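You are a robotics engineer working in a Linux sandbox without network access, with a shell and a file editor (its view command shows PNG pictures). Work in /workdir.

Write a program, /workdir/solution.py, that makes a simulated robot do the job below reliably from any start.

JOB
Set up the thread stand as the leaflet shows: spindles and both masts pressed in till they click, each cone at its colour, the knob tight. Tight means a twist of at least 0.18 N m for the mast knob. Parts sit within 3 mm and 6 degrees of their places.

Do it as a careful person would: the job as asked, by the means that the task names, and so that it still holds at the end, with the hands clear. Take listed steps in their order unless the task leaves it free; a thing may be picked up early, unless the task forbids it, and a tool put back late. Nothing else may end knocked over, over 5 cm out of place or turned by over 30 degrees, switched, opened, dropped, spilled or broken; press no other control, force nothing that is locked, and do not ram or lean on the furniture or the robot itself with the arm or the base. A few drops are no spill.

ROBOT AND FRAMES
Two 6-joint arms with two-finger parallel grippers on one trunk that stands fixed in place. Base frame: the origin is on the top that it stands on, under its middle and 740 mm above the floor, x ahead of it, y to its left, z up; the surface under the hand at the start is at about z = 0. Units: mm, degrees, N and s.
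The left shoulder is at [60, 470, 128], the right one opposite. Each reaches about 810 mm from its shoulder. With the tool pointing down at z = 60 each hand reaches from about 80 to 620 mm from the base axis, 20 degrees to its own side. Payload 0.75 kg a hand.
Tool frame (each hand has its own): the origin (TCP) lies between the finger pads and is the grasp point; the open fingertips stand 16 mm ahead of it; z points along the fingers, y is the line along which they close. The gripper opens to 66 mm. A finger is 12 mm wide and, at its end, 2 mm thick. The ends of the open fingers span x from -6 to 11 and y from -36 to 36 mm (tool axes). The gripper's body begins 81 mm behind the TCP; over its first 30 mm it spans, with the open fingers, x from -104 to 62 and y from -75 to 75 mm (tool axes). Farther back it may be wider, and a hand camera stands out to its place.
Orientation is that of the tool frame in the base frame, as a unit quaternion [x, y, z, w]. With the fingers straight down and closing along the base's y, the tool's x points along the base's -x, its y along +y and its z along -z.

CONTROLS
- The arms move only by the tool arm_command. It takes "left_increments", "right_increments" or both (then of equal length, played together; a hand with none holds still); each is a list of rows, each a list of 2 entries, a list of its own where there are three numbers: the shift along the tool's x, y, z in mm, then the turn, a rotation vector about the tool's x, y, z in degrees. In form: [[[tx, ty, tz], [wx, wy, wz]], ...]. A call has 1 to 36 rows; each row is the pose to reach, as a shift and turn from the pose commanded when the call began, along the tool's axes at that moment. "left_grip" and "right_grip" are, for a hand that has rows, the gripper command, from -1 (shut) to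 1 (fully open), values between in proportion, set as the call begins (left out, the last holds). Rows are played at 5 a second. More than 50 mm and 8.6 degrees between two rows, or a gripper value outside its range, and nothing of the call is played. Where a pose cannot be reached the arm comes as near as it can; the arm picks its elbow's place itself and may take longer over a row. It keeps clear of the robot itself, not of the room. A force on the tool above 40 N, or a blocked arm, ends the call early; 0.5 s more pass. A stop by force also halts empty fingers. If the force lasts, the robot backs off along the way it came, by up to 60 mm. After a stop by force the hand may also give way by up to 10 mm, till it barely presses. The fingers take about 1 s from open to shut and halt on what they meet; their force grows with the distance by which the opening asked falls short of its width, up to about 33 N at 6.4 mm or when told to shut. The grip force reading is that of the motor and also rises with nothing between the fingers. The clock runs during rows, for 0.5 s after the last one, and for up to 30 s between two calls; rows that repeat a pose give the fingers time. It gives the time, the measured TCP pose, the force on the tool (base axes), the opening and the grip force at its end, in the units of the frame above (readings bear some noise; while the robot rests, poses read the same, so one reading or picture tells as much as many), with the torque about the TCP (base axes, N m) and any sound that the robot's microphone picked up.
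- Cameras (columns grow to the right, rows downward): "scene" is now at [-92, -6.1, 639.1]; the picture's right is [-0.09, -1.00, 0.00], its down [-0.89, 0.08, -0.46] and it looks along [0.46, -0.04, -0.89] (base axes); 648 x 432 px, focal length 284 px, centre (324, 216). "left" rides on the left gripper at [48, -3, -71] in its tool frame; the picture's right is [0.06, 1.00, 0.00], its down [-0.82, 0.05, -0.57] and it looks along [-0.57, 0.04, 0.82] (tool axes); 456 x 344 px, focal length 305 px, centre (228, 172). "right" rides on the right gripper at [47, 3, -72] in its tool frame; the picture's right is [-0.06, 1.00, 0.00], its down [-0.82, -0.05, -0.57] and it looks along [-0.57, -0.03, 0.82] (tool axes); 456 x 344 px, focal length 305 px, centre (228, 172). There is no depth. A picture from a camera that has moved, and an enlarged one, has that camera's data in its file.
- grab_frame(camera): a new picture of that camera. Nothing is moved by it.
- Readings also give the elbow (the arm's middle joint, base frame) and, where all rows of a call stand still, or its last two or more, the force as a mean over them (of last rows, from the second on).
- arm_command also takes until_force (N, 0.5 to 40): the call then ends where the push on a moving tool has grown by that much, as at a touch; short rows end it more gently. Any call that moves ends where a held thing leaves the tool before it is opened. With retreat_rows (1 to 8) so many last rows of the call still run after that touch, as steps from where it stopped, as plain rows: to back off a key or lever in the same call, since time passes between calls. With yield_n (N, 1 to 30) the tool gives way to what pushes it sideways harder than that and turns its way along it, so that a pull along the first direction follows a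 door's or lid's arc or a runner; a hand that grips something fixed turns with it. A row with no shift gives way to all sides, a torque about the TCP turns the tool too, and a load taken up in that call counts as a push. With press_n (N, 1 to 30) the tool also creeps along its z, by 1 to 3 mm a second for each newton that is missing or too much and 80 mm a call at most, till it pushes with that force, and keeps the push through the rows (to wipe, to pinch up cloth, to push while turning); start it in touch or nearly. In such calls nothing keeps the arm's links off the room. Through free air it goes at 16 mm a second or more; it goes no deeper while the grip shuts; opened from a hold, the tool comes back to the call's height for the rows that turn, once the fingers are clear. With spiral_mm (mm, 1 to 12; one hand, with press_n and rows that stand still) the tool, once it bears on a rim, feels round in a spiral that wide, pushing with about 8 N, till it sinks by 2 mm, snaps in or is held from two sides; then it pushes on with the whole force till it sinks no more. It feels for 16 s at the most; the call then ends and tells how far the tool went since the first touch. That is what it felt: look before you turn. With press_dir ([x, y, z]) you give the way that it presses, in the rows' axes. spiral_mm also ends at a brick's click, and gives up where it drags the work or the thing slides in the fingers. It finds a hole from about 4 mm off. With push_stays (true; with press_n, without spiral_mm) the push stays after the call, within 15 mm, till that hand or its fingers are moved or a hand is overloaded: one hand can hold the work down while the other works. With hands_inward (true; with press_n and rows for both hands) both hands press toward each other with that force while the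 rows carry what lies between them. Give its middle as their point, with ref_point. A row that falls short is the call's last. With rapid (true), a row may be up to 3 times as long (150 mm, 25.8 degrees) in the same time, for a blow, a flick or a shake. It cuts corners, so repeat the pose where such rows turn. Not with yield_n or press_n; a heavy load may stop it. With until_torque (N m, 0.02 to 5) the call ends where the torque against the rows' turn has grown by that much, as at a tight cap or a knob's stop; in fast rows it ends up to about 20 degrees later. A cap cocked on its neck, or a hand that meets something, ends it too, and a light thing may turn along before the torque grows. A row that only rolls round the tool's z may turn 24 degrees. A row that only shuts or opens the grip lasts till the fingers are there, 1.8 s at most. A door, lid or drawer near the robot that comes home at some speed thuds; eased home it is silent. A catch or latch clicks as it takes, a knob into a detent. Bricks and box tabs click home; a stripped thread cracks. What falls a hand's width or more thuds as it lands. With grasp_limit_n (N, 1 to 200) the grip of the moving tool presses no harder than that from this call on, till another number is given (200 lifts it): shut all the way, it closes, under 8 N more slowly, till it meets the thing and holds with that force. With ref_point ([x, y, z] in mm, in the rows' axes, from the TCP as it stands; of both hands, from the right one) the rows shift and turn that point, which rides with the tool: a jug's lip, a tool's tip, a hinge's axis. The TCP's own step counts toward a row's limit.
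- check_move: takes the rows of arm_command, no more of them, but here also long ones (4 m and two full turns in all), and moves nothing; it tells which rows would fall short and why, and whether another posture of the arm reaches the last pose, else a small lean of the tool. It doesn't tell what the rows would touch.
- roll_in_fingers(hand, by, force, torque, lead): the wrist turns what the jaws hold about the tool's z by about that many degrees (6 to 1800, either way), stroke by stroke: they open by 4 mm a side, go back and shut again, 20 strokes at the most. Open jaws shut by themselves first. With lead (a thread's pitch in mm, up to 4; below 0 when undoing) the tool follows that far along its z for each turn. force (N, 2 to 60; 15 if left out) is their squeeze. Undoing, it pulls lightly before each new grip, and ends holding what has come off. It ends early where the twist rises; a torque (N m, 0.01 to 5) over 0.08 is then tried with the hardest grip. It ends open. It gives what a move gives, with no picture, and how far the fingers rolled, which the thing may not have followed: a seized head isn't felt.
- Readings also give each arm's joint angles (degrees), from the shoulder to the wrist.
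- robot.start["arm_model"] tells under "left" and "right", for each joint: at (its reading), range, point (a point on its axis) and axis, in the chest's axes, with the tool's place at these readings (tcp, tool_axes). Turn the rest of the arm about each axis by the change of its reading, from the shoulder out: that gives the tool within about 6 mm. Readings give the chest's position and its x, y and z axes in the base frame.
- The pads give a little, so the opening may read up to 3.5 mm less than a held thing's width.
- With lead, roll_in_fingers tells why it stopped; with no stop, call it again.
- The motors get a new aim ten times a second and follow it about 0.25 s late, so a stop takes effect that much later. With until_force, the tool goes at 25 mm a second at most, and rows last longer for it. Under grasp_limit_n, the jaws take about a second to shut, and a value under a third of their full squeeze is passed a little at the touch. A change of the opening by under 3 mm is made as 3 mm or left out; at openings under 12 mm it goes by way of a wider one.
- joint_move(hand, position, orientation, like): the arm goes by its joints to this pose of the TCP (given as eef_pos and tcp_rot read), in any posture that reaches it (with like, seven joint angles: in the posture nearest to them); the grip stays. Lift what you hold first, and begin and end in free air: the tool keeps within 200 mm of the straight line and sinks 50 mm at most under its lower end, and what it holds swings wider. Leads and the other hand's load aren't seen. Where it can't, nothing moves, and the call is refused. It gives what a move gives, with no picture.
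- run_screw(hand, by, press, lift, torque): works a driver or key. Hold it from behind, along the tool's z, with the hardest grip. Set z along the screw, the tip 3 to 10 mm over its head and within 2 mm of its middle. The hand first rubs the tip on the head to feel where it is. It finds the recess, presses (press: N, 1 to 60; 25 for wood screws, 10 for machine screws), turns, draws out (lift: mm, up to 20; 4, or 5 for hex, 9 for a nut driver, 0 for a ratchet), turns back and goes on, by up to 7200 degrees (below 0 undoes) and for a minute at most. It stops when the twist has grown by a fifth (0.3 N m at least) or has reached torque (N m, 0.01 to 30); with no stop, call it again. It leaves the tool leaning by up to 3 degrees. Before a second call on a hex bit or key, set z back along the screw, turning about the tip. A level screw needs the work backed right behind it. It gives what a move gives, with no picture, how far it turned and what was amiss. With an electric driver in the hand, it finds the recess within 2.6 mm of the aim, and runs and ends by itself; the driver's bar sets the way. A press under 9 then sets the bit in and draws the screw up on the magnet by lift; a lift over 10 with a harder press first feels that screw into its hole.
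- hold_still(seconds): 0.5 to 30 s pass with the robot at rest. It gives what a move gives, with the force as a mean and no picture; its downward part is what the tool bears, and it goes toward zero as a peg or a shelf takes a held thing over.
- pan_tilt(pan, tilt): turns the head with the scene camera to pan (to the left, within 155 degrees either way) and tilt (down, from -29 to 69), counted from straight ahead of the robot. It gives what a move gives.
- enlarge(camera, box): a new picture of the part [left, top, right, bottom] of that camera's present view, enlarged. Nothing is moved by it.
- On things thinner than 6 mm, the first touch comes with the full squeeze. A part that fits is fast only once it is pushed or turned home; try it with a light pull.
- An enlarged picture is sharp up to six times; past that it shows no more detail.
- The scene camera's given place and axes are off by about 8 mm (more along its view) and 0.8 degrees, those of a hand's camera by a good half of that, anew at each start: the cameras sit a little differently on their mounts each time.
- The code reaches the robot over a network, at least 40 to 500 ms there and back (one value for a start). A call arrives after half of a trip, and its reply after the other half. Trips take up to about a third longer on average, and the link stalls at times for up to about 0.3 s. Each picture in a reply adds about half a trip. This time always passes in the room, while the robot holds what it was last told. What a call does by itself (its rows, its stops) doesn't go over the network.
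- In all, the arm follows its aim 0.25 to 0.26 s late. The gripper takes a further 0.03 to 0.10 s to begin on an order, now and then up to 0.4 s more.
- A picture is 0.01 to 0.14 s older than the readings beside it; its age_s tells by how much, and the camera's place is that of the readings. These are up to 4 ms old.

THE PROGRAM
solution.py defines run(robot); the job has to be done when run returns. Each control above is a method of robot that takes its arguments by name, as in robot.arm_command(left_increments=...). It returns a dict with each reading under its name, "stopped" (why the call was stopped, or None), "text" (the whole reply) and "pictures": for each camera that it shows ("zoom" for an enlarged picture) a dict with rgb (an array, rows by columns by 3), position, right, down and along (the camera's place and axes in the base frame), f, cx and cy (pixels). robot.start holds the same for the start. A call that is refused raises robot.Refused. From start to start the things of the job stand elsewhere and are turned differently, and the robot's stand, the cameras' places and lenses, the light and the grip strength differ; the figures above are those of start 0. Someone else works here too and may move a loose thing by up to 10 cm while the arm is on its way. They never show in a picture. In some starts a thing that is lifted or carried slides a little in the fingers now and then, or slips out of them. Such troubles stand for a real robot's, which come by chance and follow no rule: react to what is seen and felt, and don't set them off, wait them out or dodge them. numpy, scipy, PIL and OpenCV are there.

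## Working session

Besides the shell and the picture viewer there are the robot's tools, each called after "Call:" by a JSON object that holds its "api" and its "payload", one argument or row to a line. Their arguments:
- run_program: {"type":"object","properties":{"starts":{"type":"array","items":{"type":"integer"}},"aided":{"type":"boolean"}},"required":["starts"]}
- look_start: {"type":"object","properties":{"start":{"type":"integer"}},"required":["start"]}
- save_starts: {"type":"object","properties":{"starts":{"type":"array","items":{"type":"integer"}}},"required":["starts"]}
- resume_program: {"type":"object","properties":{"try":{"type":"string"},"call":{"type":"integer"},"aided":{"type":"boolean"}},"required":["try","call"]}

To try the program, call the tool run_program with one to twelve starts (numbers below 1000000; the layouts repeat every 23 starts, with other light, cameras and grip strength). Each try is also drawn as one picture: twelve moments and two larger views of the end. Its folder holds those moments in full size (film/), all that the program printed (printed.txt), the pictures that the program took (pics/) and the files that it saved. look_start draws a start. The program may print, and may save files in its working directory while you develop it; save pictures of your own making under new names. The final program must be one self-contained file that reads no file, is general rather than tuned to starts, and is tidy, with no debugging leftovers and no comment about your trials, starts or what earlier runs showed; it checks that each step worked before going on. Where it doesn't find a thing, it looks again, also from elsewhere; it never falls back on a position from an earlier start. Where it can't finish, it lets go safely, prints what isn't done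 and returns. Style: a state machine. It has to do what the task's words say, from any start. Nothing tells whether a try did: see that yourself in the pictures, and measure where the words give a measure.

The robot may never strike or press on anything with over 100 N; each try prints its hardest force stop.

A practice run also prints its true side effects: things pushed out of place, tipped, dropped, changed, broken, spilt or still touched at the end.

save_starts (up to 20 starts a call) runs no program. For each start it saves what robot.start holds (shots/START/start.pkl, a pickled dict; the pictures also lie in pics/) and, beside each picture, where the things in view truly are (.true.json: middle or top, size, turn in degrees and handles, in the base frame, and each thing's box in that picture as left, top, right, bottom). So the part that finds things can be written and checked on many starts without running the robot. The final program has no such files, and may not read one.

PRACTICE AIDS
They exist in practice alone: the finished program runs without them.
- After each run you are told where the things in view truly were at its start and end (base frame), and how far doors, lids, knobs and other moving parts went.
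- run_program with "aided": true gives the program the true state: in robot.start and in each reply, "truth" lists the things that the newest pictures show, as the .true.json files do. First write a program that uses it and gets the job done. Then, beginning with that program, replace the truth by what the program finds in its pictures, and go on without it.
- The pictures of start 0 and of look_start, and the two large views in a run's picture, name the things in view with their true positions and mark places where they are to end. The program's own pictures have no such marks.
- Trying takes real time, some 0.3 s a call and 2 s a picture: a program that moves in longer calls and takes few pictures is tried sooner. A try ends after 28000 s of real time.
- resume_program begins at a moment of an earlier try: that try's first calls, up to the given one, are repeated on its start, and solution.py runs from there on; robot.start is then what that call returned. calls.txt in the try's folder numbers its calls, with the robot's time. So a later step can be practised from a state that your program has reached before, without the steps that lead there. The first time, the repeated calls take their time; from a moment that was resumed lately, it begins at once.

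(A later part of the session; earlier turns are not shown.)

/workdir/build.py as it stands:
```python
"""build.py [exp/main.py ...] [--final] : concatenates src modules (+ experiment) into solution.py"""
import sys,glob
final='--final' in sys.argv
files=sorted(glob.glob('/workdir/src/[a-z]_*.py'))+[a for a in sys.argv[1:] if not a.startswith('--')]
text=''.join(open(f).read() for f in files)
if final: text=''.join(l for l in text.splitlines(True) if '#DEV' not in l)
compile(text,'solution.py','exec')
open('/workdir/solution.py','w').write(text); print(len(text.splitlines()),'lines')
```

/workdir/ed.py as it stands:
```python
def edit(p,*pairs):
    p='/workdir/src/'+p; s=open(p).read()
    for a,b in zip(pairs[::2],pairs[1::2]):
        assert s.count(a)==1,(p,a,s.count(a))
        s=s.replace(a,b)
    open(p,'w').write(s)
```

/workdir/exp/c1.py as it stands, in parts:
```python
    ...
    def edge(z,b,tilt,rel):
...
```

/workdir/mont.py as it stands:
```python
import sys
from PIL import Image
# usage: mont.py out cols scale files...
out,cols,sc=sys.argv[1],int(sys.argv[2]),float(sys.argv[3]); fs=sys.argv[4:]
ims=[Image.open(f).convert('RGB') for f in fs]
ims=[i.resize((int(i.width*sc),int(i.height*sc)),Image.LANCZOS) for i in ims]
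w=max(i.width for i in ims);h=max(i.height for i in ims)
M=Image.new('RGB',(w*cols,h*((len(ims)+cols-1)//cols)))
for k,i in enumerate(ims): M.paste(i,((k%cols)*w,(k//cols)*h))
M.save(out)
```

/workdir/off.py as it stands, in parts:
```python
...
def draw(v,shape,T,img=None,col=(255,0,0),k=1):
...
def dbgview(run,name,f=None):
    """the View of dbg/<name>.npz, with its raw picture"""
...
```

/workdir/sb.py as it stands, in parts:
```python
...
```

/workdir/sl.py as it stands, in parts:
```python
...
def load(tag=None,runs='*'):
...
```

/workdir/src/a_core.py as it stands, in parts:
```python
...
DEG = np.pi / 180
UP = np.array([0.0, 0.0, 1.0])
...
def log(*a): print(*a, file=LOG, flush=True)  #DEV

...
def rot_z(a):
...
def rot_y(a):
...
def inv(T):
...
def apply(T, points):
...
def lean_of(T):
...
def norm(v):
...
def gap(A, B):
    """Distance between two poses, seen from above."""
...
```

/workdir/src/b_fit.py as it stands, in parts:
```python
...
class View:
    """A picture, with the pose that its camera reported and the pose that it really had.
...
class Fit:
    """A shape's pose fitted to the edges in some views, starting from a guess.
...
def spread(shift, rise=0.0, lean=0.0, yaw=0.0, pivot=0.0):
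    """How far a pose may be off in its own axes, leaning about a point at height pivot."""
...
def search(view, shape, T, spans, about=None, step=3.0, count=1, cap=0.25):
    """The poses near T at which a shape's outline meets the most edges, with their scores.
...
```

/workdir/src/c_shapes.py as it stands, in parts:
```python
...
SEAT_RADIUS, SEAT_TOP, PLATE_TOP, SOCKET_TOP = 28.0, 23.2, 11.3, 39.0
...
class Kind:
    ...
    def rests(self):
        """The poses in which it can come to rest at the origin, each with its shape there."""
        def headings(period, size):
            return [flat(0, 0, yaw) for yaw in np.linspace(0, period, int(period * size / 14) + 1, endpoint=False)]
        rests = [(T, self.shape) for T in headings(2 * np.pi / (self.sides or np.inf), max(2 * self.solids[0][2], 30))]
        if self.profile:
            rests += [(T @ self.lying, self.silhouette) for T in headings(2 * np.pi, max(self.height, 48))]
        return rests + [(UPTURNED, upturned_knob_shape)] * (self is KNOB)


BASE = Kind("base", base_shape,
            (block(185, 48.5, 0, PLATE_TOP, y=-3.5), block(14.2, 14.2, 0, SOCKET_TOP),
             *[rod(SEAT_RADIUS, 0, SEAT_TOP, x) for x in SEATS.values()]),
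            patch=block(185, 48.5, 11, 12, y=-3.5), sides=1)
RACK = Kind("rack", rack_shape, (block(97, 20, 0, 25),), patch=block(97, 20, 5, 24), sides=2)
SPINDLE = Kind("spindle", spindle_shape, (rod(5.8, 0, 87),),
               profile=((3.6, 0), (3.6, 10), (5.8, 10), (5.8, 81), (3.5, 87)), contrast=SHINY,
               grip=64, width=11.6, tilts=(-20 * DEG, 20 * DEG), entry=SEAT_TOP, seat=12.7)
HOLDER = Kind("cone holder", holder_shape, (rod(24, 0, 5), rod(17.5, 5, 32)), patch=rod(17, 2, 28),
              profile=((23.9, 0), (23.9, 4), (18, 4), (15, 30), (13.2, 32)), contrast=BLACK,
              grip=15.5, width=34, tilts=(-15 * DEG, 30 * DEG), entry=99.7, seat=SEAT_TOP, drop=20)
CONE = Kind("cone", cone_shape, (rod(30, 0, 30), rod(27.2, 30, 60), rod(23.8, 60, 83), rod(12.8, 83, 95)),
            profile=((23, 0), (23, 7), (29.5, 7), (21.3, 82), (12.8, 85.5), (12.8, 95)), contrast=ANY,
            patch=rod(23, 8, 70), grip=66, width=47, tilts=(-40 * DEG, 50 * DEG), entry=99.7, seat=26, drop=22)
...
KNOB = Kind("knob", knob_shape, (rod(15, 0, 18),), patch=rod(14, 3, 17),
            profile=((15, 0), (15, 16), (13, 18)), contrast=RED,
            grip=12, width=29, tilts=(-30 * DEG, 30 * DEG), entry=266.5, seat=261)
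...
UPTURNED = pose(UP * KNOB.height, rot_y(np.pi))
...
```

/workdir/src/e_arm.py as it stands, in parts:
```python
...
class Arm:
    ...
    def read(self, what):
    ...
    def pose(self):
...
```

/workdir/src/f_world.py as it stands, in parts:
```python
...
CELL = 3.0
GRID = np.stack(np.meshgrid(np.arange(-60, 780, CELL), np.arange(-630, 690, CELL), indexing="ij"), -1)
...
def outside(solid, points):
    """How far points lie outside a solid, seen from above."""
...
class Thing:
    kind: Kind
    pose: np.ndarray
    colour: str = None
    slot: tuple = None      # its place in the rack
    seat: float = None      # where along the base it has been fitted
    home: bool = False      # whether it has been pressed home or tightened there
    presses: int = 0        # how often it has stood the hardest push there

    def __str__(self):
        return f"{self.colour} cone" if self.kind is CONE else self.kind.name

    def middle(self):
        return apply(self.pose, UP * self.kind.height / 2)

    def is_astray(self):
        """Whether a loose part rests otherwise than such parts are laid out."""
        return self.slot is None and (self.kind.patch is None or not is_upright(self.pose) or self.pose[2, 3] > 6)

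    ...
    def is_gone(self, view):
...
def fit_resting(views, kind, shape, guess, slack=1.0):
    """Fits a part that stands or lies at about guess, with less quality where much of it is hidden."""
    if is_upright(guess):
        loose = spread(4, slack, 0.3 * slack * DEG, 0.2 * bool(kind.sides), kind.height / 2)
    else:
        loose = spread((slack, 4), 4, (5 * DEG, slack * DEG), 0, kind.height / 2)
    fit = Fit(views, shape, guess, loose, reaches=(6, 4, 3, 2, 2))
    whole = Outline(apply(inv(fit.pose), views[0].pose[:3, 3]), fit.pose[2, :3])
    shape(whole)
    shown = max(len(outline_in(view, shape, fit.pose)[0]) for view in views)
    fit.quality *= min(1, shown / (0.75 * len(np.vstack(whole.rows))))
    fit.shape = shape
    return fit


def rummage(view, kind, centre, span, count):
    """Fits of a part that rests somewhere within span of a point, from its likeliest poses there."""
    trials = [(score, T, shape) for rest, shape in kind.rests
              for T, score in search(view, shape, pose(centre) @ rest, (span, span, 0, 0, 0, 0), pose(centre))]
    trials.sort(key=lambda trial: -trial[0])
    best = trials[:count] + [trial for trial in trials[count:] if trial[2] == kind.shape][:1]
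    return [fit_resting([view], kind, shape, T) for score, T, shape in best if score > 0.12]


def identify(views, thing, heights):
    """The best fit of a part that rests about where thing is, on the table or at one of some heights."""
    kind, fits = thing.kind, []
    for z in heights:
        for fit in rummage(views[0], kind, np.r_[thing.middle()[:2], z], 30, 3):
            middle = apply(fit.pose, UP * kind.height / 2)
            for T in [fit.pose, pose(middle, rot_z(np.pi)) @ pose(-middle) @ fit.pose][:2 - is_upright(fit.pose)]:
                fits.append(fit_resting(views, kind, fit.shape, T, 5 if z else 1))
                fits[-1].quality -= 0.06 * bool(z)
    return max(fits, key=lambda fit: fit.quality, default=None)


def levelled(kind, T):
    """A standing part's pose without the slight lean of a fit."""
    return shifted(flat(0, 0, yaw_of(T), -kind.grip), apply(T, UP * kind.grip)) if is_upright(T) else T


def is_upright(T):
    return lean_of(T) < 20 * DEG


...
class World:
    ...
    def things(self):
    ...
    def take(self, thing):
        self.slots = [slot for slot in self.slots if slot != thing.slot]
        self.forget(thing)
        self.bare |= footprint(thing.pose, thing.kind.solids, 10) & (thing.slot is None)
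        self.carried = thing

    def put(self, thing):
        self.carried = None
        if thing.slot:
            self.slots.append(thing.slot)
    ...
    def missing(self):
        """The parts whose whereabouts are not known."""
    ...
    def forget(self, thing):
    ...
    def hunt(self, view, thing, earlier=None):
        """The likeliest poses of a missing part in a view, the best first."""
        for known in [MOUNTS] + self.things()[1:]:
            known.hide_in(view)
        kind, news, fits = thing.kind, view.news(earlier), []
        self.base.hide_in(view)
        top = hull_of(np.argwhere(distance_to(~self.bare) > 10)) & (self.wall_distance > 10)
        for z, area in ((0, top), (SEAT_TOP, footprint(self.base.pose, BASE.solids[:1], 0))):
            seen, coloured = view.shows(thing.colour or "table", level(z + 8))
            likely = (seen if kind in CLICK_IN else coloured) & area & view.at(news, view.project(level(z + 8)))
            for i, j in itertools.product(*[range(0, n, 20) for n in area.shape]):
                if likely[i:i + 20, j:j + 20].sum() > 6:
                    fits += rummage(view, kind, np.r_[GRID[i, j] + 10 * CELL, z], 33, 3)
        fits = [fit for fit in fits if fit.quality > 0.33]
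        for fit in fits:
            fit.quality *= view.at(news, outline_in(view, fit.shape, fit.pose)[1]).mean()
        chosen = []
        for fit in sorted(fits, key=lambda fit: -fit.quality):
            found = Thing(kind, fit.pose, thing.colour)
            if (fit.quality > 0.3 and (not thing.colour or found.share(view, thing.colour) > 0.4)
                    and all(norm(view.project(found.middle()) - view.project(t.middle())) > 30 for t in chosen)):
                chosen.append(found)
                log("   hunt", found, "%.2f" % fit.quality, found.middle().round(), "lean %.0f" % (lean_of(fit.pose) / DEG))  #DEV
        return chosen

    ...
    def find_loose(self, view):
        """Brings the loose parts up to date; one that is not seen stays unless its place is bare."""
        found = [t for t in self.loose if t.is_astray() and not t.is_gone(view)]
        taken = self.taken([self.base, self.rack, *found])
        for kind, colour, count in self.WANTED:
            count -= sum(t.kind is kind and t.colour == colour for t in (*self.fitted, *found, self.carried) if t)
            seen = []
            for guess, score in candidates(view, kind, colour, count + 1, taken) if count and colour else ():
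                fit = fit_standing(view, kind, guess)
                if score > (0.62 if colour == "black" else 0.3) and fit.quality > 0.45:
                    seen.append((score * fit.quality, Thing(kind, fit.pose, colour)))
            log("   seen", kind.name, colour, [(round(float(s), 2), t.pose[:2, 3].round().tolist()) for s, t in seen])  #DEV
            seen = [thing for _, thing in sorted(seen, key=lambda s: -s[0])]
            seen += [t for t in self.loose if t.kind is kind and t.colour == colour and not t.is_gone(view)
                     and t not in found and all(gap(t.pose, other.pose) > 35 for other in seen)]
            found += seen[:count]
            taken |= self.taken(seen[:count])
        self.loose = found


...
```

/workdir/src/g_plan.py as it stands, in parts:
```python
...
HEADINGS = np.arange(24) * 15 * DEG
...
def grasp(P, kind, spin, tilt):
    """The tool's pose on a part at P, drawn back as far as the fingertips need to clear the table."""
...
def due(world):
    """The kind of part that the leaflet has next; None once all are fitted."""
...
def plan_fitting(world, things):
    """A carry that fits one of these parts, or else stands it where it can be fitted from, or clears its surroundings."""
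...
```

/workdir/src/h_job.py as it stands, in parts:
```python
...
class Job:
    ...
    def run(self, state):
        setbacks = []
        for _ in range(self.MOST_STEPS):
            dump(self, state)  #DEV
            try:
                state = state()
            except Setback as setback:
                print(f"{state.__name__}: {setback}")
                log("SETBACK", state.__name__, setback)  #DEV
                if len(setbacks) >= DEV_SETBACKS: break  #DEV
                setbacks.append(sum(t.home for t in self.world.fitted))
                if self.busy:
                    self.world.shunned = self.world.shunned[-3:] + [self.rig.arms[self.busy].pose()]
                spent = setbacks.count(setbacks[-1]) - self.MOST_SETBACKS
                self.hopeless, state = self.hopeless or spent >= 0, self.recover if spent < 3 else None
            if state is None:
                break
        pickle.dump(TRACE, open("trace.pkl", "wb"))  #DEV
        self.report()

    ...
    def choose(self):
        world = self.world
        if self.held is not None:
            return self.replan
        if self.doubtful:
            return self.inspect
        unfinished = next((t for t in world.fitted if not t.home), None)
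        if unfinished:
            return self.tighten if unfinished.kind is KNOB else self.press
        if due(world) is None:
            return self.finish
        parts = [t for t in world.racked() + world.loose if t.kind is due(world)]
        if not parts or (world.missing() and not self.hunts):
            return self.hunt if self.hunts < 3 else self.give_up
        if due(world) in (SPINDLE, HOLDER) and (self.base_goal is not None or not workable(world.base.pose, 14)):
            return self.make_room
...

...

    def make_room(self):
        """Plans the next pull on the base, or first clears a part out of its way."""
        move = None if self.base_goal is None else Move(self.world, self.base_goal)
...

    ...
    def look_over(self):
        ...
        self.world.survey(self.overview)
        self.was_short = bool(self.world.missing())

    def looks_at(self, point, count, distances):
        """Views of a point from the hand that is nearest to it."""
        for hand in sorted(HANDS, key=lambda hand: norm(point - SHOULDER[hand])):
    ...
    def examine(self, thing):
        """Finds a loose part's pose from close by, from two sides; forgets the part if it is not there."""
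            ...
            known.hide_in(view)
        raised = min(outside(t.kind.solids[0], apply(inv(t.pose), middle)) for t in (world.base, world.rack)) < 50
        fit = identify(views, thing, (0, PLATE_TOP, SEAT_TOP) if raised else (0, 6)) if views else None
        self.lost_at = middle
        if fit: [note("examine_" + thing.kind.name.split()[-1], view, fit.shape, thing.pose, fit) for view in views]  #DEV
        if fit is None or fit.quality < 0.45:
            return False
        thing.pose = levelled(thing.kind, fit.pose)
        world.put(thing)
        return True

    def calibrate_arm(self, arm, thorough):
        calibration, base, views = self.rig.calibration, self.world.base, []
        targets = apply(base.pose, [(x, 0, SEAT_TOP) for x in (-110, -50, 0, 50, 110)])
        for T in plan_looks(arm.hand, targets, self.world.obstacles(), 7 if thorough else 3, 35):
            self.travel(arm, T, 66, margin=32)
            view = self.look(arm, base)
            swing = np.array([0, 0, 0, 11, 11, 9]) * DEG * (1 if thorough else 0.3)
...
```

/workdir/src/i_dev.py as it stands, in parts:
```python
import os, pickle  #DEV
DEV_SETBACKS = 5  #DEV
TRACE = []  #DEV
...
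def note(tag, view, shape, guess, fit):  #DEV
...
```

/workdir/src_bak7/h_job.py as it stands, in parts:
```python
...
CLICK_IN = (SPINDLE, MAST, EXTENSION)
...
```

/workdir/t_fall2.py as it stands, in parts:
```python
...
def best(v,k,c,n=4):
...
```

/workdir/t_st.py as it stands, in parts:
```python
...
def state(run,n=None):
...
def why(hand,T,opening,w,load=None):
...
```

```bash
cd /workdir && for s in 0 1 4 5 6 7; do echo "--- $s"; grep -E "SETBACK|DROPPED|WILL DROP" runs/036_start$s/log.txt | cut -c1-130 | uniq -c | head -24; done
```

```text
--- 0
      1 WILL DROP [('cone holder', 3), ('lower mast', 0), ('knob', 0)]
      1 SETBACK pick the cone holder is not where it was
      1 DROPPED cone holder at [ 250.41 -385.44  169.84]
      1 SETBACK place injected drop
      1 DROPPED lower mast at [ 293.45 -221.87  264.22]
      1 SETBACK place injected drop
      1 SETBACK pick the right arm was stopped: stopped in row 5 (right hand): the force on the tool passed its limit at 46 N (the reading
      1 SETBACK pick the right arm was stopped: stopped in row 10 (right hand): the force on the tool passed its limit at 42 N (the readin
      1 SETBACK pick the lower mast is not where it was
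      1 DROPPED knob at [ 205.7  -267.57  280.82]
      1 SETBACK place injected drop
      3 SETBACK hunt the knob is nowhere to be seen
--- 1
      1 WILL DROP [('spindle', 2), ('cone', 2), ('mast extension', 0)]
      1 DROPPED spindle at [ 271.45 -180.7   202.04]
      1 SETBACK place injected drop
      9 SETBACK choose no hand can get the spindle to its place
--- 4
      1 WILL DROP [('spindle', 0), ('cone', 3), ('mast extension', 0)]
      1 DROPPED spindle at [310.69 -17.13 175.98]
      1 SETBACK place injected drop
      1 SETBACK inspect the spindle is not in its place
      1 SETBACK pick the right arm was stopped: stopped in row 8 (right hand): the held thing left the tool; the commanded pose is now the
      1 SETBACK pick the fingers did not get hold of the cone holder
      1 DROPPED yellow cone at [273.77 180.4  223.23]
      1 SETBACK place injected drop
      1 DROPPED mast extension at [ 231.24 -158.42  251.5 ]
      1 SETBACK place injected drop
      8 SETBACK choose no hand can get the mast extension to its place
--- 5
      1 WILL DROP [('cone holder', 3), ('lower mast', 0), ('knob', 0)]
      1 SETBACK place the right arm was stopped: stopped in row 16 (right hand): the held thing left the tool; the commanded pose is now t
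      1 SETBACK inspect the cone holder is not in its place
      1 DROPPED cone holder at [ 236.3  -223.73  156.66]
      1 SETBACK place injected drop
      1 SETBACK inspect the cone holder is not in its place
      7 SETBACK pick the cone holder is not where it was
      3 SETBACK finish the right hand found no clear way
--- 6
      1 WILL DROP [('spindle', 0), ('cone', 3), ('mast extension', 0)]
      1 DROPPED spindle at [323.65 -31.8  201.99]
      1 SETBACK place injected drop
      1 SETBACK inspect the spindle is not in its place
      1 SETBACK pick the right arm was stopped: stopped in row 10 (right hand): the held thing left the tool; the commanded pose is now th
      1 SETBACK pick the fingers did not get hold of the spindle
      1 SETBACK place the left arm was stopped: stopped in row 9 (left hand): the held thing left the tool; the commanded pose is now the 
      1 DROPPED teal cone at [287.   142.44 221.29]
      1 SETBACK place injected drop
      1 DROPPED mast extension at [ 359.1  -281.71  242.34]
      1 SETBACK place injected drop
      2 SETBACK place the mast extension does not go into its place
--- 7
      1 WILL DROP [('spindle', 0), ('cone', 2), ('mast extension', 0)]
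      1 DROPPED spindle at [395.71 -84.65 199.53]
      1 SETBACK place injected drop
      1 SETBACK inspect the spindle is not in its place
      1 SETBACK pick the cone holder is not where it was
      1 DROPPED yellow cone at [351.41 159.16 222.31]
      1 SETBACK place injected drop
      1 DROPPED mast extension at [ 288.86 -304.03  233.77]
      1 SETBACK place injected drop
```

```bash
cd /workdir && python3 sb.py 036_start5 8 | tail -60 | cut -c1-140 | head -50; cat off.py; cat dm.py; ls runs/036_start5/dbg | tail -30
```

```text
== #268 pick t=526
pick cone holder [ 164.63 -104.66    0.  ] lean 0 to -60.0 [304.59 -40.22  23.2 ] lean 0 right tilt 0 0 cost 1.0
   #270 holder q=0.89 n=49 d [ 0.7  0.1  0.2  0.   0.1 -0. ] at [ 165.3 -104.5    0.2]
   #272 holder q=0.87 n=47 d [-0.2 -0.2  0.6  0.   0.1 -0. ] at [ 165.1 -104.7    0.8]
      held [-0.44  0.19  0.3  -0.   -0.09 -0.29]
== #276 place t=545
   #278 held_holder q=0.76 n=34 d [ 0.1 -0.1  0.3  0.1 -0.3 -0. ] at [302.6 -40.5 121.5]
...
      held [0.27 0.01 0.63 0.1  0.1  0.03]
== #300 place t=586
DROPPED cone holder at [ 236.3  -223.73  156.66]
SETBACK place injected drop
== #314 inspect t=608
   #316 placed_holder q=0.00 n=0 d [0. 0. 0. 0. 0. 0.] at [ 277.6 -157.9   23.2]
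   #318 placed_holder q=0.00 n=0 d [0. 0. 0. 0. 0. 0.] at [ 277.6 -157.9   23.2]
SETBACK inspect the cone holder is not in its place
== #327 pick t=628
pick cone holder [ 190.79 -198.77    0.  ] lean 0 to 60.0 [ 277.61 -157.93   23.2 ] lean 0 right tilt 0 0 cost 1.7
   #330 holder q=0.31 n=17 d [ 4.7 -0.9  0.1 -0.   0.   0. ] at [ 186.5 -196.7    0.1]
SETBACK pick the cone holder is not where it was
== #340 pick t=656
pick cone holder [ 191.01 -198.83    0.  ] lean 0 to 60.0 [ 277.61 -157.93   23.2 ] lean 0 right tilt 20 20 cost 2.6
   #342 holder q=0.44 n=24 d [ 7.2  0.9  0.3 -0.   0.  -0. ] at [ 198.2 -197.9    0.3]
   #344 holder q=0.33 n=18 d [-0.4 -0.5  1.   0.  -0.  -0. ] at [ 197.8 -198.4    1.3]
SETBACK pick the cone holder is not where it was
== #353 hunt t=676
== #359 pick t=676
pick cone holder [ 190.78 -198.74    0.  ] lean 0 to 60.0 [ 277.61 -157.93   23.2 ] lean 0 right tilt 0 0 cost 2.6
   #361 holder q=0.41 n=22 d [ 6.5 -1.8  0.2  0.  -0.   0. ] at [ 197.5 -198.8    0.2]
SETBACK pick the cone holder is not where it was
== #370 pick t=697
pick cone holder [ 190.85 -198.81    0.  ] lean 0 to 60.0 [ 277.61 -157.93   23.2 ] lean 0 right tilt 0 0 cost 1.7
   #372 holder q=0.43 n=24 d [6.2 2.5 0.4 0.  0.  0. ] at [ 197.5 -199.8    0.4]
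   #374 holder q=0.33 n=19 d [-0.2 -0.5 -0.8  0.  -0.   0. ] at [ 197.  -200.1   -0.5]
SETBACK pick the cone holder is not where it was
== #384 hunt t=719
== #390 pick t=719
pick cone holder [ 190.84 -198.81    0.  ] lean 0 to 60.0 [ 277.61 -157.93   23.2 ] lean 0 right tilt 10 10 cost 3.6
   #393 holder q=0.27 n=14 d [ 7.4 -3.3 -0.3 -0.  -0.  -0. ] at [ 182.8 -197.5   -0.3]
SETBACK pick the cone holder is not where it was
== #403 pick t=755
pick cone holder [ 190.85 -198.76    0.  ] lean 0 to 60.0 [ 277.61 -157.93   23.2 ] lean 0 right tilt 0 0 cost 1.8
   #406 holder q=0.28 n=14 d [ 4.5 -1.   0.2 -0.   0.   0. ] at [ 186.8 -196.7    0.2]
SETBACK pick the cone holder is not where it was
== #416 hunt t=782
== #422 pick t=782
pick cone holder [ 190.94 -198.83    0.  ] lean 0 to 60.0 [ 277.61 -157.93   23.2 ] lean 0 right tilt 20 20 cost 2.6
   #424 holder q=0.43 n=24 d [ 7.3  0.7 -0.2 -0.  -0.   0. ] at [ 198.2 -198.2   -0.2]
   #426 holder q=0.33 n=18 d [-0.2 -0.3  1.1 -0.   0.   0. ] at [ 198.  -198.5    0.9]
SETBACK pick the cone holder is not where it was
"""offline: load the program's modules"""
import glob as _g
from tl import scatter,loadpic,save,pickle,glob,json,os
__name__='offline'
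for _f in sorted(_g.glob('/workdir/src/[a-z]_*.py')): exec(compile(open(_f).read(),_f,'exec'))
def draw(v,shape,T,img=None,col=(255,0,0),k=1):
    img=cv2.resize(v.rgb,None,fx=k,fy=k,interpolation=cv2.INTER_CUBIC) if img is None else img
    for p in outline_in(v,shape,T)[1]*k: cv2.circle(img,(int((p[0]-.5)*16),int((p[1]-.5)*16)),13,col,-1,cv2.LINE_AA,4)
    return img
def start(s): return pickle.load(open(f'/workdir/shots/{s}/start.pkl','rb'))
def truth(s): return json.load(open(f'/workdir/shots/{s}/pics/000_scene.true.json'))['things']

def dbgview(run,name,f=None):
    """the View of dbg/<name>.npz, with its raw picture"""
    d=np.load(glob.glob(f'/workdir/runs/{run}/dbg/{name}*.npz')[0]); best=None
    for j in glob.glob(f'/workdir/runs/{run}/pics/*_[lr]*.json'):
        p=json.load(open(j)); e=np.linalg.norm(np.array(p['position'])-d['pose'][:3,3])
        if e<60:
            img=cv2.imread(glob.glob(f'/workdir/runs/{run}/dbg/{name}*.jpg')[0]); raw=cv2.imread(j.replace('.json','.png'))
            e=np.median(np.abs(img[...,1].astype(int)-raw[...,1]))+np.abs(img[...,1].astype(int)-raw[...,1]).mean()
            if best is None or e<best[0]: best=(e,j)
    v=View(loadpic(best[1].replace('.json','.png')),'left' if 'left' in best[1] else 'right'); v.pose=d['pose']
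    return v,d
"""dm.py run cols scale numbers/prefixes... -> view/m.png"""
import sys,glob,subprocess
run=sorted(glob.glob('runs/'+sys.argv[1]+'*'))[-1] if '_' not in sys.argv[1] else 'runs/'+sys.argv[1]
fs=[]
for a in sys.argv[4:]:
    n,_,t=a.partition('_'); fs+=sorted(glob.glob(f'{run}/dbg/{int(n):04d}_{t}*.jpg'))
subprocess.run(['python3','mont.py','view/m.png',sys.argv[2],sys.argv[3]]+fs)
0292_placed_holder.jpg
0292_placed_holder.npz
0294_holder.jpg
0294_holder.npz
0296_holder.jpg
0296_holder.npz
0316_placed_holder.jpg
0316_placed_holder.npz
0318_placed_holder.jpg
0318_placed_holder.npz
0330_holder.jpg
0330_holder.npz
0342_holder.jpg
0342_holder.npz
0344_holder.jpg
0344_holder.npz
0361_holder.jpg
0361_holder.npz
0372_holder.jpg
0372_holder.npz
0374_holder.jpg
0374_holder.npz
0393_holder.jpg
0393_holder.npz
0406_holder.jpg
0406_holder.npz
0424_holder.jpg
0424_holder.npz
0426_holder.jpg
0426_holder.npz
```

```bash
cd /workdir && cat > /tmp/e2.py <<'EOF'
import sys; sys.path.insert(0,'/workdir')
from ed import edit
edit('f_world.py','''    presses: int = 0        # how often it has stood the hardest push there
''','''    presses: int = 0        # how often it has stood the hardest push there
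    unseen: bool = False    # whether it did not show in the latest picture of the table
    suspect: bool = False   # whether it needs a close look before it is taken
''','''def identify(views, thing, heights):
    """The best fit of a part that rests about where thing is, on the table or at one of some heights."""
    kind, fits = thing.kind, []
    for z in heights:
        for fit in rummage(views[0], kind, np.r_[thing.middle()[:2], z], 30, 3):
            middle = apply(fit.pose, UP * kind.height / 2)
            for T in [fit.pose, pose(middle, rot_z(np.pi)) @ pose(-middle) @ fit.pose][:2 - is_upright(fit.pose)]:
                fits.append(fit_resting(views, kind, fit.shape, T, 5 if z else 1))
                fits[-1].quality -= 0.06 * bool(z)
    return max(fits, key=lambda fit: fit.quality, default=None)
''','''def identify(views, kind, point, near_edge):
    """The best fit of a part that rests about a point: on the table, or near an edge also on top of that or against it."""
    fits = []
    for z in (0, PLATE_TOP, SEAT_TOP) if near_edge else (0, 6):
        for fit in rummage(views[0], kind, np.r_[point[:2], z], 30, 3):
            middle = apply(fit.pose, UP * kind.height / 2)
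            for T in [fit.pose, pose(middle, rot_z(np.pi)) @ pose(-middle) @ fit.pose][:2 - is_upright(fit.pose)]:
                fits.append(fit_resting(views, kind, fit.shape, T, 5 if z else 1))
                fits[-1].quality -= 0.06 * bool(z)
    standing = max((fit for fit in fits if fit.shape == kind.shape), key=lambda fit: fit.quality, default=None)
    if near_edge and standing and kind in (HOLDER, CONE, KNOB):
        middle, half = apply(standing.pose, UP * kind.height / 2), kind.height / 2
        for heading, lean in itertools.product(HEADINGS[::3], (10 * DEG, 20 * DEG)):
            height = half * np.cos(lean) + kind.profile[0][0] * np.sin(lean)
            T = pose((*middle[:2], height), rot_z(heading) @ rot_y(lean)) @ pose(-UP * half)
            fits.append(fit_resting(views, kind, kind.shape, T, 5))
            fits[-1].quality -= 0.08
    return max(fits, key=lambda fit: fit.quality, default=None)
''','''    return lean_of(T) < 20 * DEG
''','''    return lean_of(T) < 6 * DEG
''')
EOF
python3 /tmp/e2.py && cat > t_lean.py <<'EOF'
from off import *
import time
def npzview(run,name):
    d=np.load(glob.glob(f'/workdir/runs/{run}/dbg/{name}*.npz')[0])
    if 'rgb' not in d: 
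        v,d=dbgview(run,name); v.cover=d['cover']; return v
    v=View(dict(rgb=d['rgb'],f=float(d['f']),cx=d['centre'][0],cy=d['centre'][1],right=d['pose'][:3,0],down=d['pose'][:3,1],along=d['pose'][:3,2],position=d['pose'][:3,3]),'right'); v.cover=d['cover']; return v
if __name__=='offline':
  imgs=[]
  for names in (('0330','0342'),('0361','0372'),('0393','0424'),('0270','0272')):
    vs=[npzview('036_start5',n) for n in names]; t=time.time()
    fit=identify(vs,HOLDER,np.array([191,-199,16.]) if names[0]!='0270' else np.array([165,-104,16.]),True)
    print(names,round(fit.quality,2),fit.pose[:3,3],'lean',lean_of(fit.pose)/DEG,fit.pose[:3,2],time.time()-t)
    imgs+=[draw(v,fit.shape,fit.pose) for v in vs]
  cv2.imwrite('view/m.png',np.vstack([np.hstack(imgs[:3]),np.hstack(imgs[3:6])])[...,::-1])
EOF
python3 t_lean.py
```

```text
(no output)
```

```bash
cd /workdir && sed -i "s/if __name__=='offline':/if __name__=='__main__':/" t_lean.py && python3 t_lean.py
```

```text
('0330', '0342') 0.32 [ 193.84 -198.21    3.4 ] lean 12.957365181165494 [-0.22  0.05  0.97] 7.413694143295288
('0361', '0372') 0.52 [ 197.01 -199.24    6.34] lean 8.627849263786894 [-0.15  0.02  0.99] 5.388481855392456
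('0393', '0424') 0.24 [ 204.42 -193.61   25.23] lean 108.81330681898949 [-0.9  -0.3  -0.32] 7.106245040893555
('0270', '0272') 0.89 [ 165.27 -104.6     0.25] lean 0.30265614168560195 [ 0.01 -0.    1.  ] 5.759451150894165
```

View /workdir/view/m.png

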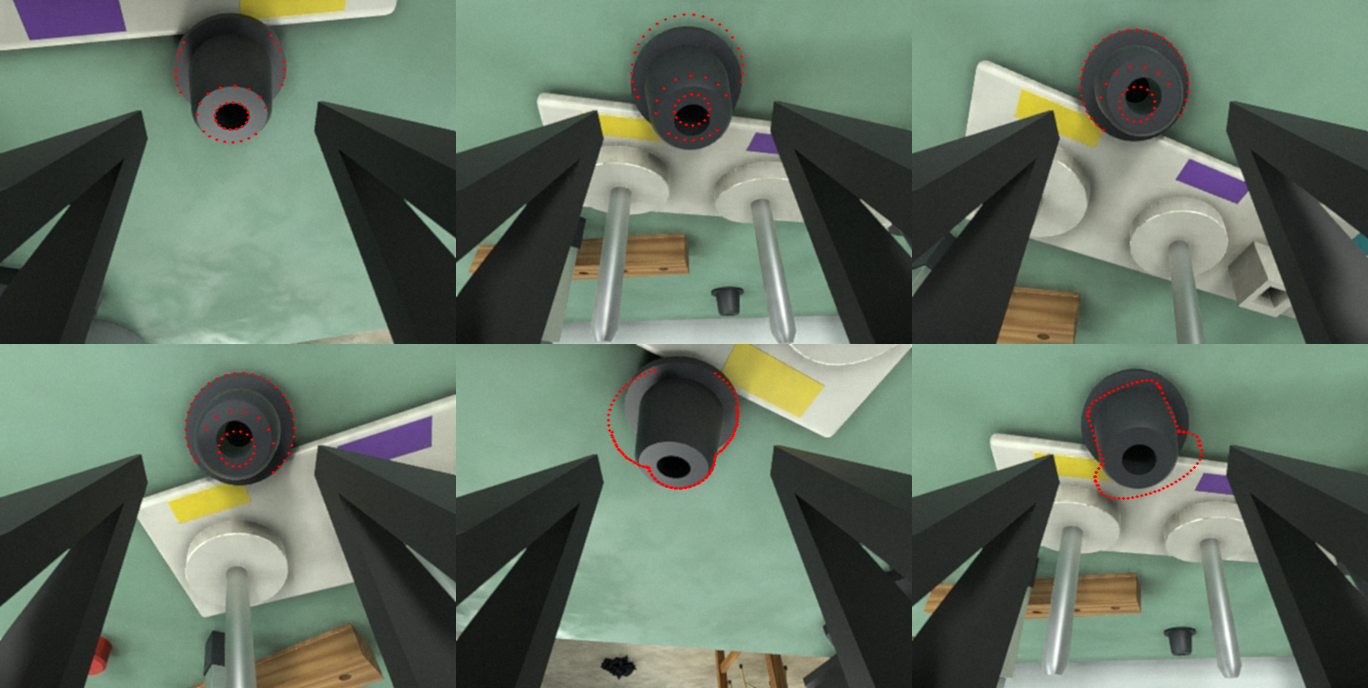

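```bash
cd /workdir && cat > /tmp/t.py <<'EOF'
import sys; sys.path.insert(0,'/workdir')
from t_lean import *
for n in ('0330','0342','0344','0361','0372','0393','0406','0424'):
    v=npzview('036_start5',n); best=None
    for lean in (10,15,20,25):
      for dx in (-6,-3,0,3,6):
        T=pose((191+dx,-198,16*np.cos(lean*DEG)+24*np.sin(lean*DEG)),rot_z(168*DEG)@rot_y(lean*DEG))@pose(-UP*16)
        f=Fit([v],holder_shape,T,spread(4,3,5*DEG,0,16))
        if best is None or f.quality>best.quality: best=f
    print(n,round(best.quality,2),apply(best.pose,UP*16),best.pose[:3,2],round(lean_of(best.pose)/DEG))
EOF
python3 /tmp/t.py; ls runs/036_start5; grep -i holder runs/036_start5/*.txt | grep -v log.txt | tail -8 | cut -c1-250
```

```text
0330 0.9 [ 191.95 -198.04   21.69] [-0.26  0.06  0.96] 15
0342 0.87 [ 193.37 -197.9    21.86] [-0.26  0.06  0.97] 15
0344 0.91 [ 193.25 -197.89   21.59] [-0.25  0.06  0.97] 15
0361 0.95 [ 193.12 -198.06   21.59] [-0.26  0.06  0.96] 15
0372 0.93 [ 193.22 -198.62   21.37] [-0.25  0.06  0.97] 15
0393 0.86 [ 192.03 -198.17   21.28] [-0.26  0.05  0.96] 15
0406 0.86 [ 192.35 -197.84   21.8 ] [-0.27  0.06  0.96] 16
0424 0.86 [ 193.16 -197.94   21.71] [-0.25  0.06  0.97] 15
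calls.txt
dbg
film
film.png
log.txt
pics
printed.txt
solution.py
st
trace.pkl
runs/036_start5/printed.txt:pick: the cone holder is not where it was
runs/036_start5/printed.txt:pick: the cone holder is not where it was
runs/036_start5/printed.txt:pick: the cone holder is not where it was
runs/036_start5/printed.txt:pick: the cone holder is not where it was
runs/036_start5/printed.txt:pick: the cone holder is not where it was
runs/036_start5/printed.txt:pick: the cone holder is not where it was
runs/036_start5/printed.txt:pick: the cone holder is not where it was
runs/036_start5/printed.txt:Not done: 2 x cone holder, 4 x cone, 1 x lower mast, 1 x mast extension, 1 x guide bar, 1 x knob
```

```bash
cd /workdir && cat > /tmp/e3.py <<'EOF'
import sys; sys.path.insert(0,'/workdir')
from ed import edit
s=open('/workdir/src/f_world.py').read()
a=s.index('def rummage('); b=s.index('def levelled(')
s=s[:a]+'''def rummage(view, kind, centre, span, rests):
    """Fits of a part that rests somewhere within span of a point, from its likeliest poses there."""
    trials = [(score, T, shape) for rest, shape in rests
              for T, score in search(view, shape, pose(centre) @ rest, (span, span, 0, 0, 0, 0), pose(centre))]
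    trials.sort(key=lambda trial: -trial[0])
    best = trials[:3] + [trial for trial in trials[3:] if trial[2] == kind.shape][:1]
    return [fit_resting([view], kind, shape, T) for score, T, shape in best if score > 0.12]


def identify(views, kind, point, near_edge):
    """The best fit of a part that rests about a point: on the table, or near an edge also on it or against it."""
    fits, ways = [], [(z, kind.rests) for z in ((0, PLATE_TOP, SEAT_TOP) if near_edge else (0, 6))]
    for z, rests in ways + [(0, kind.leanings)] * near_edge:
        for fit in rummage(views[0], kind, np.r_[point[:2], z], 30, rests):
            middle = apply(fit.pose, UP * kind.height / 2)
            for T in [fit.pose, pose(middle, rot_z(np.pi)) @ pose(-middle) @ fit.pose][:1 + (abs(fit.pose[2, 2]) < 0.6)]:
                fits.append(fit_resting(views, kind, fit.shape, T, 5 if z else 1))
                fits[-1].quality -= 0.06 * (z > 0 or rests is kind.leanings)
    return max(fits, key=lambda fit: fit.quality, default=None)


'''+s[b:]
open('/workdir/src/f_world.py','w').write(s)
edit('f_world.py','''        loose = spread(4, slack, 0.3 * slack * DEG, 0.2 * bool(kind.sides), kind.height / 2)
    else:
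''','''        loose = spread(4, slack, 0.3 * slack * DEG, 0.2 * bool(kind.sides), kind.height / 2)
    elif shape == kind.shape:
        loose = spread(4, 3, 5 * DEG, 0, kind.height / 2)
    else:
''','rummage(view, kind, np.r_[GRID[i, j] + 10 * CELL, z], 33, 3)','rummage(view, kind, np.r_[GRID[i, j] + 10 * CELL, z], 33, kind.rests)')
edit('c_shapes.py','''        return rests + [(UPTURNED, upturned_knob_shape)] * (self is KNOB)
''','''        return rests + [(UPTURNED, upturned_knob_shape)] * (self is KNOB)

    @functools.cached_property
    def leanings(self):
        """Likewise for a squat part that has come down with one side of its foot on an edge."""
        if self.sides or self.width < 20:
            return []
        half = self.height / 2
        return [(pose(UP * (half * np.cos(lean) + self.profile[0][0] * np.sin(lean)), rot_z(heading) @ rot_y(lean))
                 @ pose(-UP * half), self.shape) for heading in np.arange(0, 360, 30) * DEG for lean in (14 * DEG, 27 * DEG)]
''')
EOF
python3 /tmp/e3.py && python3 t_lean.py; grep -n "identify\|rummage" src/*.py t_*.py | grep -v "^src/f_world"
```

```text
('0330', '0342') 0.67 [ 197.02 -198.86    7.4 ] lean 16.16965299994946 [-0.27  0.06  0.96] 8.35590386390686
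('0361', '0372') 0.81 [ 197.16 -199.3     6.34] lean 14.929882872780746 [-0.25  0.05  0.97] 6.7490551471710205
('0393', '0424') 0.75 [ 196.97 -198.87    6.85] lean 15.797965173968462 [-0.27  0.06  0.96] 8.137469053268433
('0270', '0272') 0.89 [ 165.27 -104.6     0.25] lean 0.30265614168560195 [ 0.01 -0.    1.  ] 6.059688091278076
src/h_job.py:415:        fit = identify(views, thing, (0, PLATE_TOP, SEAT_TOP) if raised else (0, 6)) if views else None
t_lean.py:12:    fit=identify(vs,HOLDER,np.array([191,-199,16.]) if names[0]!='0270' else np.array([165,-104,16.]),True)
```

```bash
cd /workdir && cat > /tmp/e4.py <<'EOF'
import sys; sys.path.insert(0,'/workdir')
from ed import edit
edit('h_job.py','''        if due(world) in (SPINDLE, HOLDER) and''','''        if any(thing.suspect for thing in parts):
            return self.review
        if due(world) in (SPINDLE, HOLDER) and''',
'''    def make_room(self):
''','''    def review(self):
        """Has a close look at a part that may have rolled on, or that a hand did not find as the overview shows it."""
        thing = next(t for t in self.world.loose if t.suspect and t.kind is due(self.world))
        thing.suspect = False
        if not self.examine(thing) and not thing.is_astray():
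            self.world.put(thing)
        return self.choose

    def make_room(self):
''','''        self.was_short = bool(self.world.missing())
''','''        self.was_short = bool(self.world.missing())
        for thing in self.world.loose:
            thing.suspect = not is_upright(thing.pose) or (self.lost_at is not None and norm((thing.middle() - self.lost_at)[:2]) < 30)
''','''        raised = min(outside(t.kind.solids[0], apply(inv(t.pose), middle)) for t in (world.base, world.rack)) < 50
        fit = identify(views, thing, (0, PLATE_TOP, SEAT_TOP) if raised else (0, 6)) if views else None
        self.lost_at = middle
        if fit: [note("examine_" + thing.kind.name.split()[-1], view, fit.shape, thing.pose, fit) for view in views]  #DEV
        if fit is None or fit.quality < 0.45:
            return False
        thing.pose = levelled(thing.kind, fit.pose)
        world.put(thing)
        return True
''','''        self.lost_at = middle
        near_edge = min(outside(t.kind.solids[0], apply(inv(t.pose), middle)) for t in world.things()) < 50
        alike = [t for t in world.missing() + [t for t in world.loose if t.unseen]
                 if t.kind is not thing.kind and t.kind in CLICK_IN and thing.kind in CLICK_IN]
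        fits = [(fit, t) for t in [thing] + alike if views and (fit := identify(views, t.kind, middle, near_edge))]
        for fit, t in fits: [note("examine_" + t.kind.name.split()[-1], view, fit.shape, thing.pose, fit) for view in views]  #DEV
        fit, found = max(fits, key=lambda pair: pair[0].quality, default=(None, None))
        if fit is None or fit.quality < 0.45:
            return False
        world.forget(found)
        found.pose, found.unseen = levelled(found.kind, fit.pose), False
        world.put(found)
        return found is thing
''')
edit('f_world.py','''        self.carried = thing

''','''        self.carried = thing
        for other in self.loose:
            other.suspect |= not is_upright(other.pose)

''','''            seen += [t for t in self.loose if t.kind is kind and t.colour == colour and not t.is_gone(view)
                     and t not in found and all(gap(t.pose, other.pose) > 35 for other in seen)]
''','''            seen += [Thing(kind, t.pose, colour, unseen=True) for t in self.loose
                     if t.kind is kind and t.colour == colour and t not in found and not t.is_gone(view)
                     and all(gap(t.pose, other.pose) > 35 for other in seen)]
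''')
edit('h_job.py','''            except Setback as setback:
                print(f"{state.__name__}: {setback}")
''','''            except (Setback, ValueError, TypeError, cv2.error) as setback:
                if not isinstance(setback, Setback): import traceback; log("CRASH", traceback.format_exc()); print("CRASH")  #DEV
                print(f"{state.__name__}: {setback}")
''')
EOF
python3 /tmp/e4.py && python3 build.py && cat > /tmp/t.py <<'EOF'
import sys; sys.path.insert(0,'/workdir')
from t_st import *
name,d,cal,aims=state('036_start5',327); w=d['world']
h=[t for t in w.loose if t.kind is HOLDER]
print([(t.pose[:3,3]) for t in h])
t=min(h,key=lambda t:norm(t.pose[:2,3]-(191,-199)))
t.pose=pose((197,-199,6.5),rot_z(168*DEG)@rot_y(15*DEG))
c=plan_fitting(w,[t]); print(c.thing,c.goal[:3,3],c.seat,c.hand,c.tilt/DEG,c.pick_tilt/DEG,c.cost,c.pick_spin/DEG)
T=grasp(t.pose,HOLDER,c.pick_spin,c.pick_tilt); print(T, why(c.hand,T,54,w))
EOF
python3 /tmp/t.py
```

```text
2521 lines
[array([ 580.54, -157.9 ,    0.  ]), array([ 190.79, -198.77,    0.  ])]
cone holder [ 150. -165.    0.] None right 11.499999999999996 11.499999999999996 0.2759031283596951 180.0
[[  -0.88    0.21    0.44  191.34]
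 [   0.19    0.98   -0.09 -197.8 ]
 [  -0.45    0.     -0.89   30.64]
 [   0.      0.      0.      1.  ]] {'joint': [69.0, 62.0, 37.0, 86.0, 40.0, 46.0, 22.0], 'base[ 291. -100.]': 14.6, 'cone holder[ 197. -199.]': 3.1, 'all': 3.1}
```

```bash
cd /workdir
rm -f resume.pkl; sed -i 's/^DEV_SETBACKS = 5/DEV_SETBACKS = 9/' src/i_dev.py && python3 build.py
```

```text
2521 lines
```

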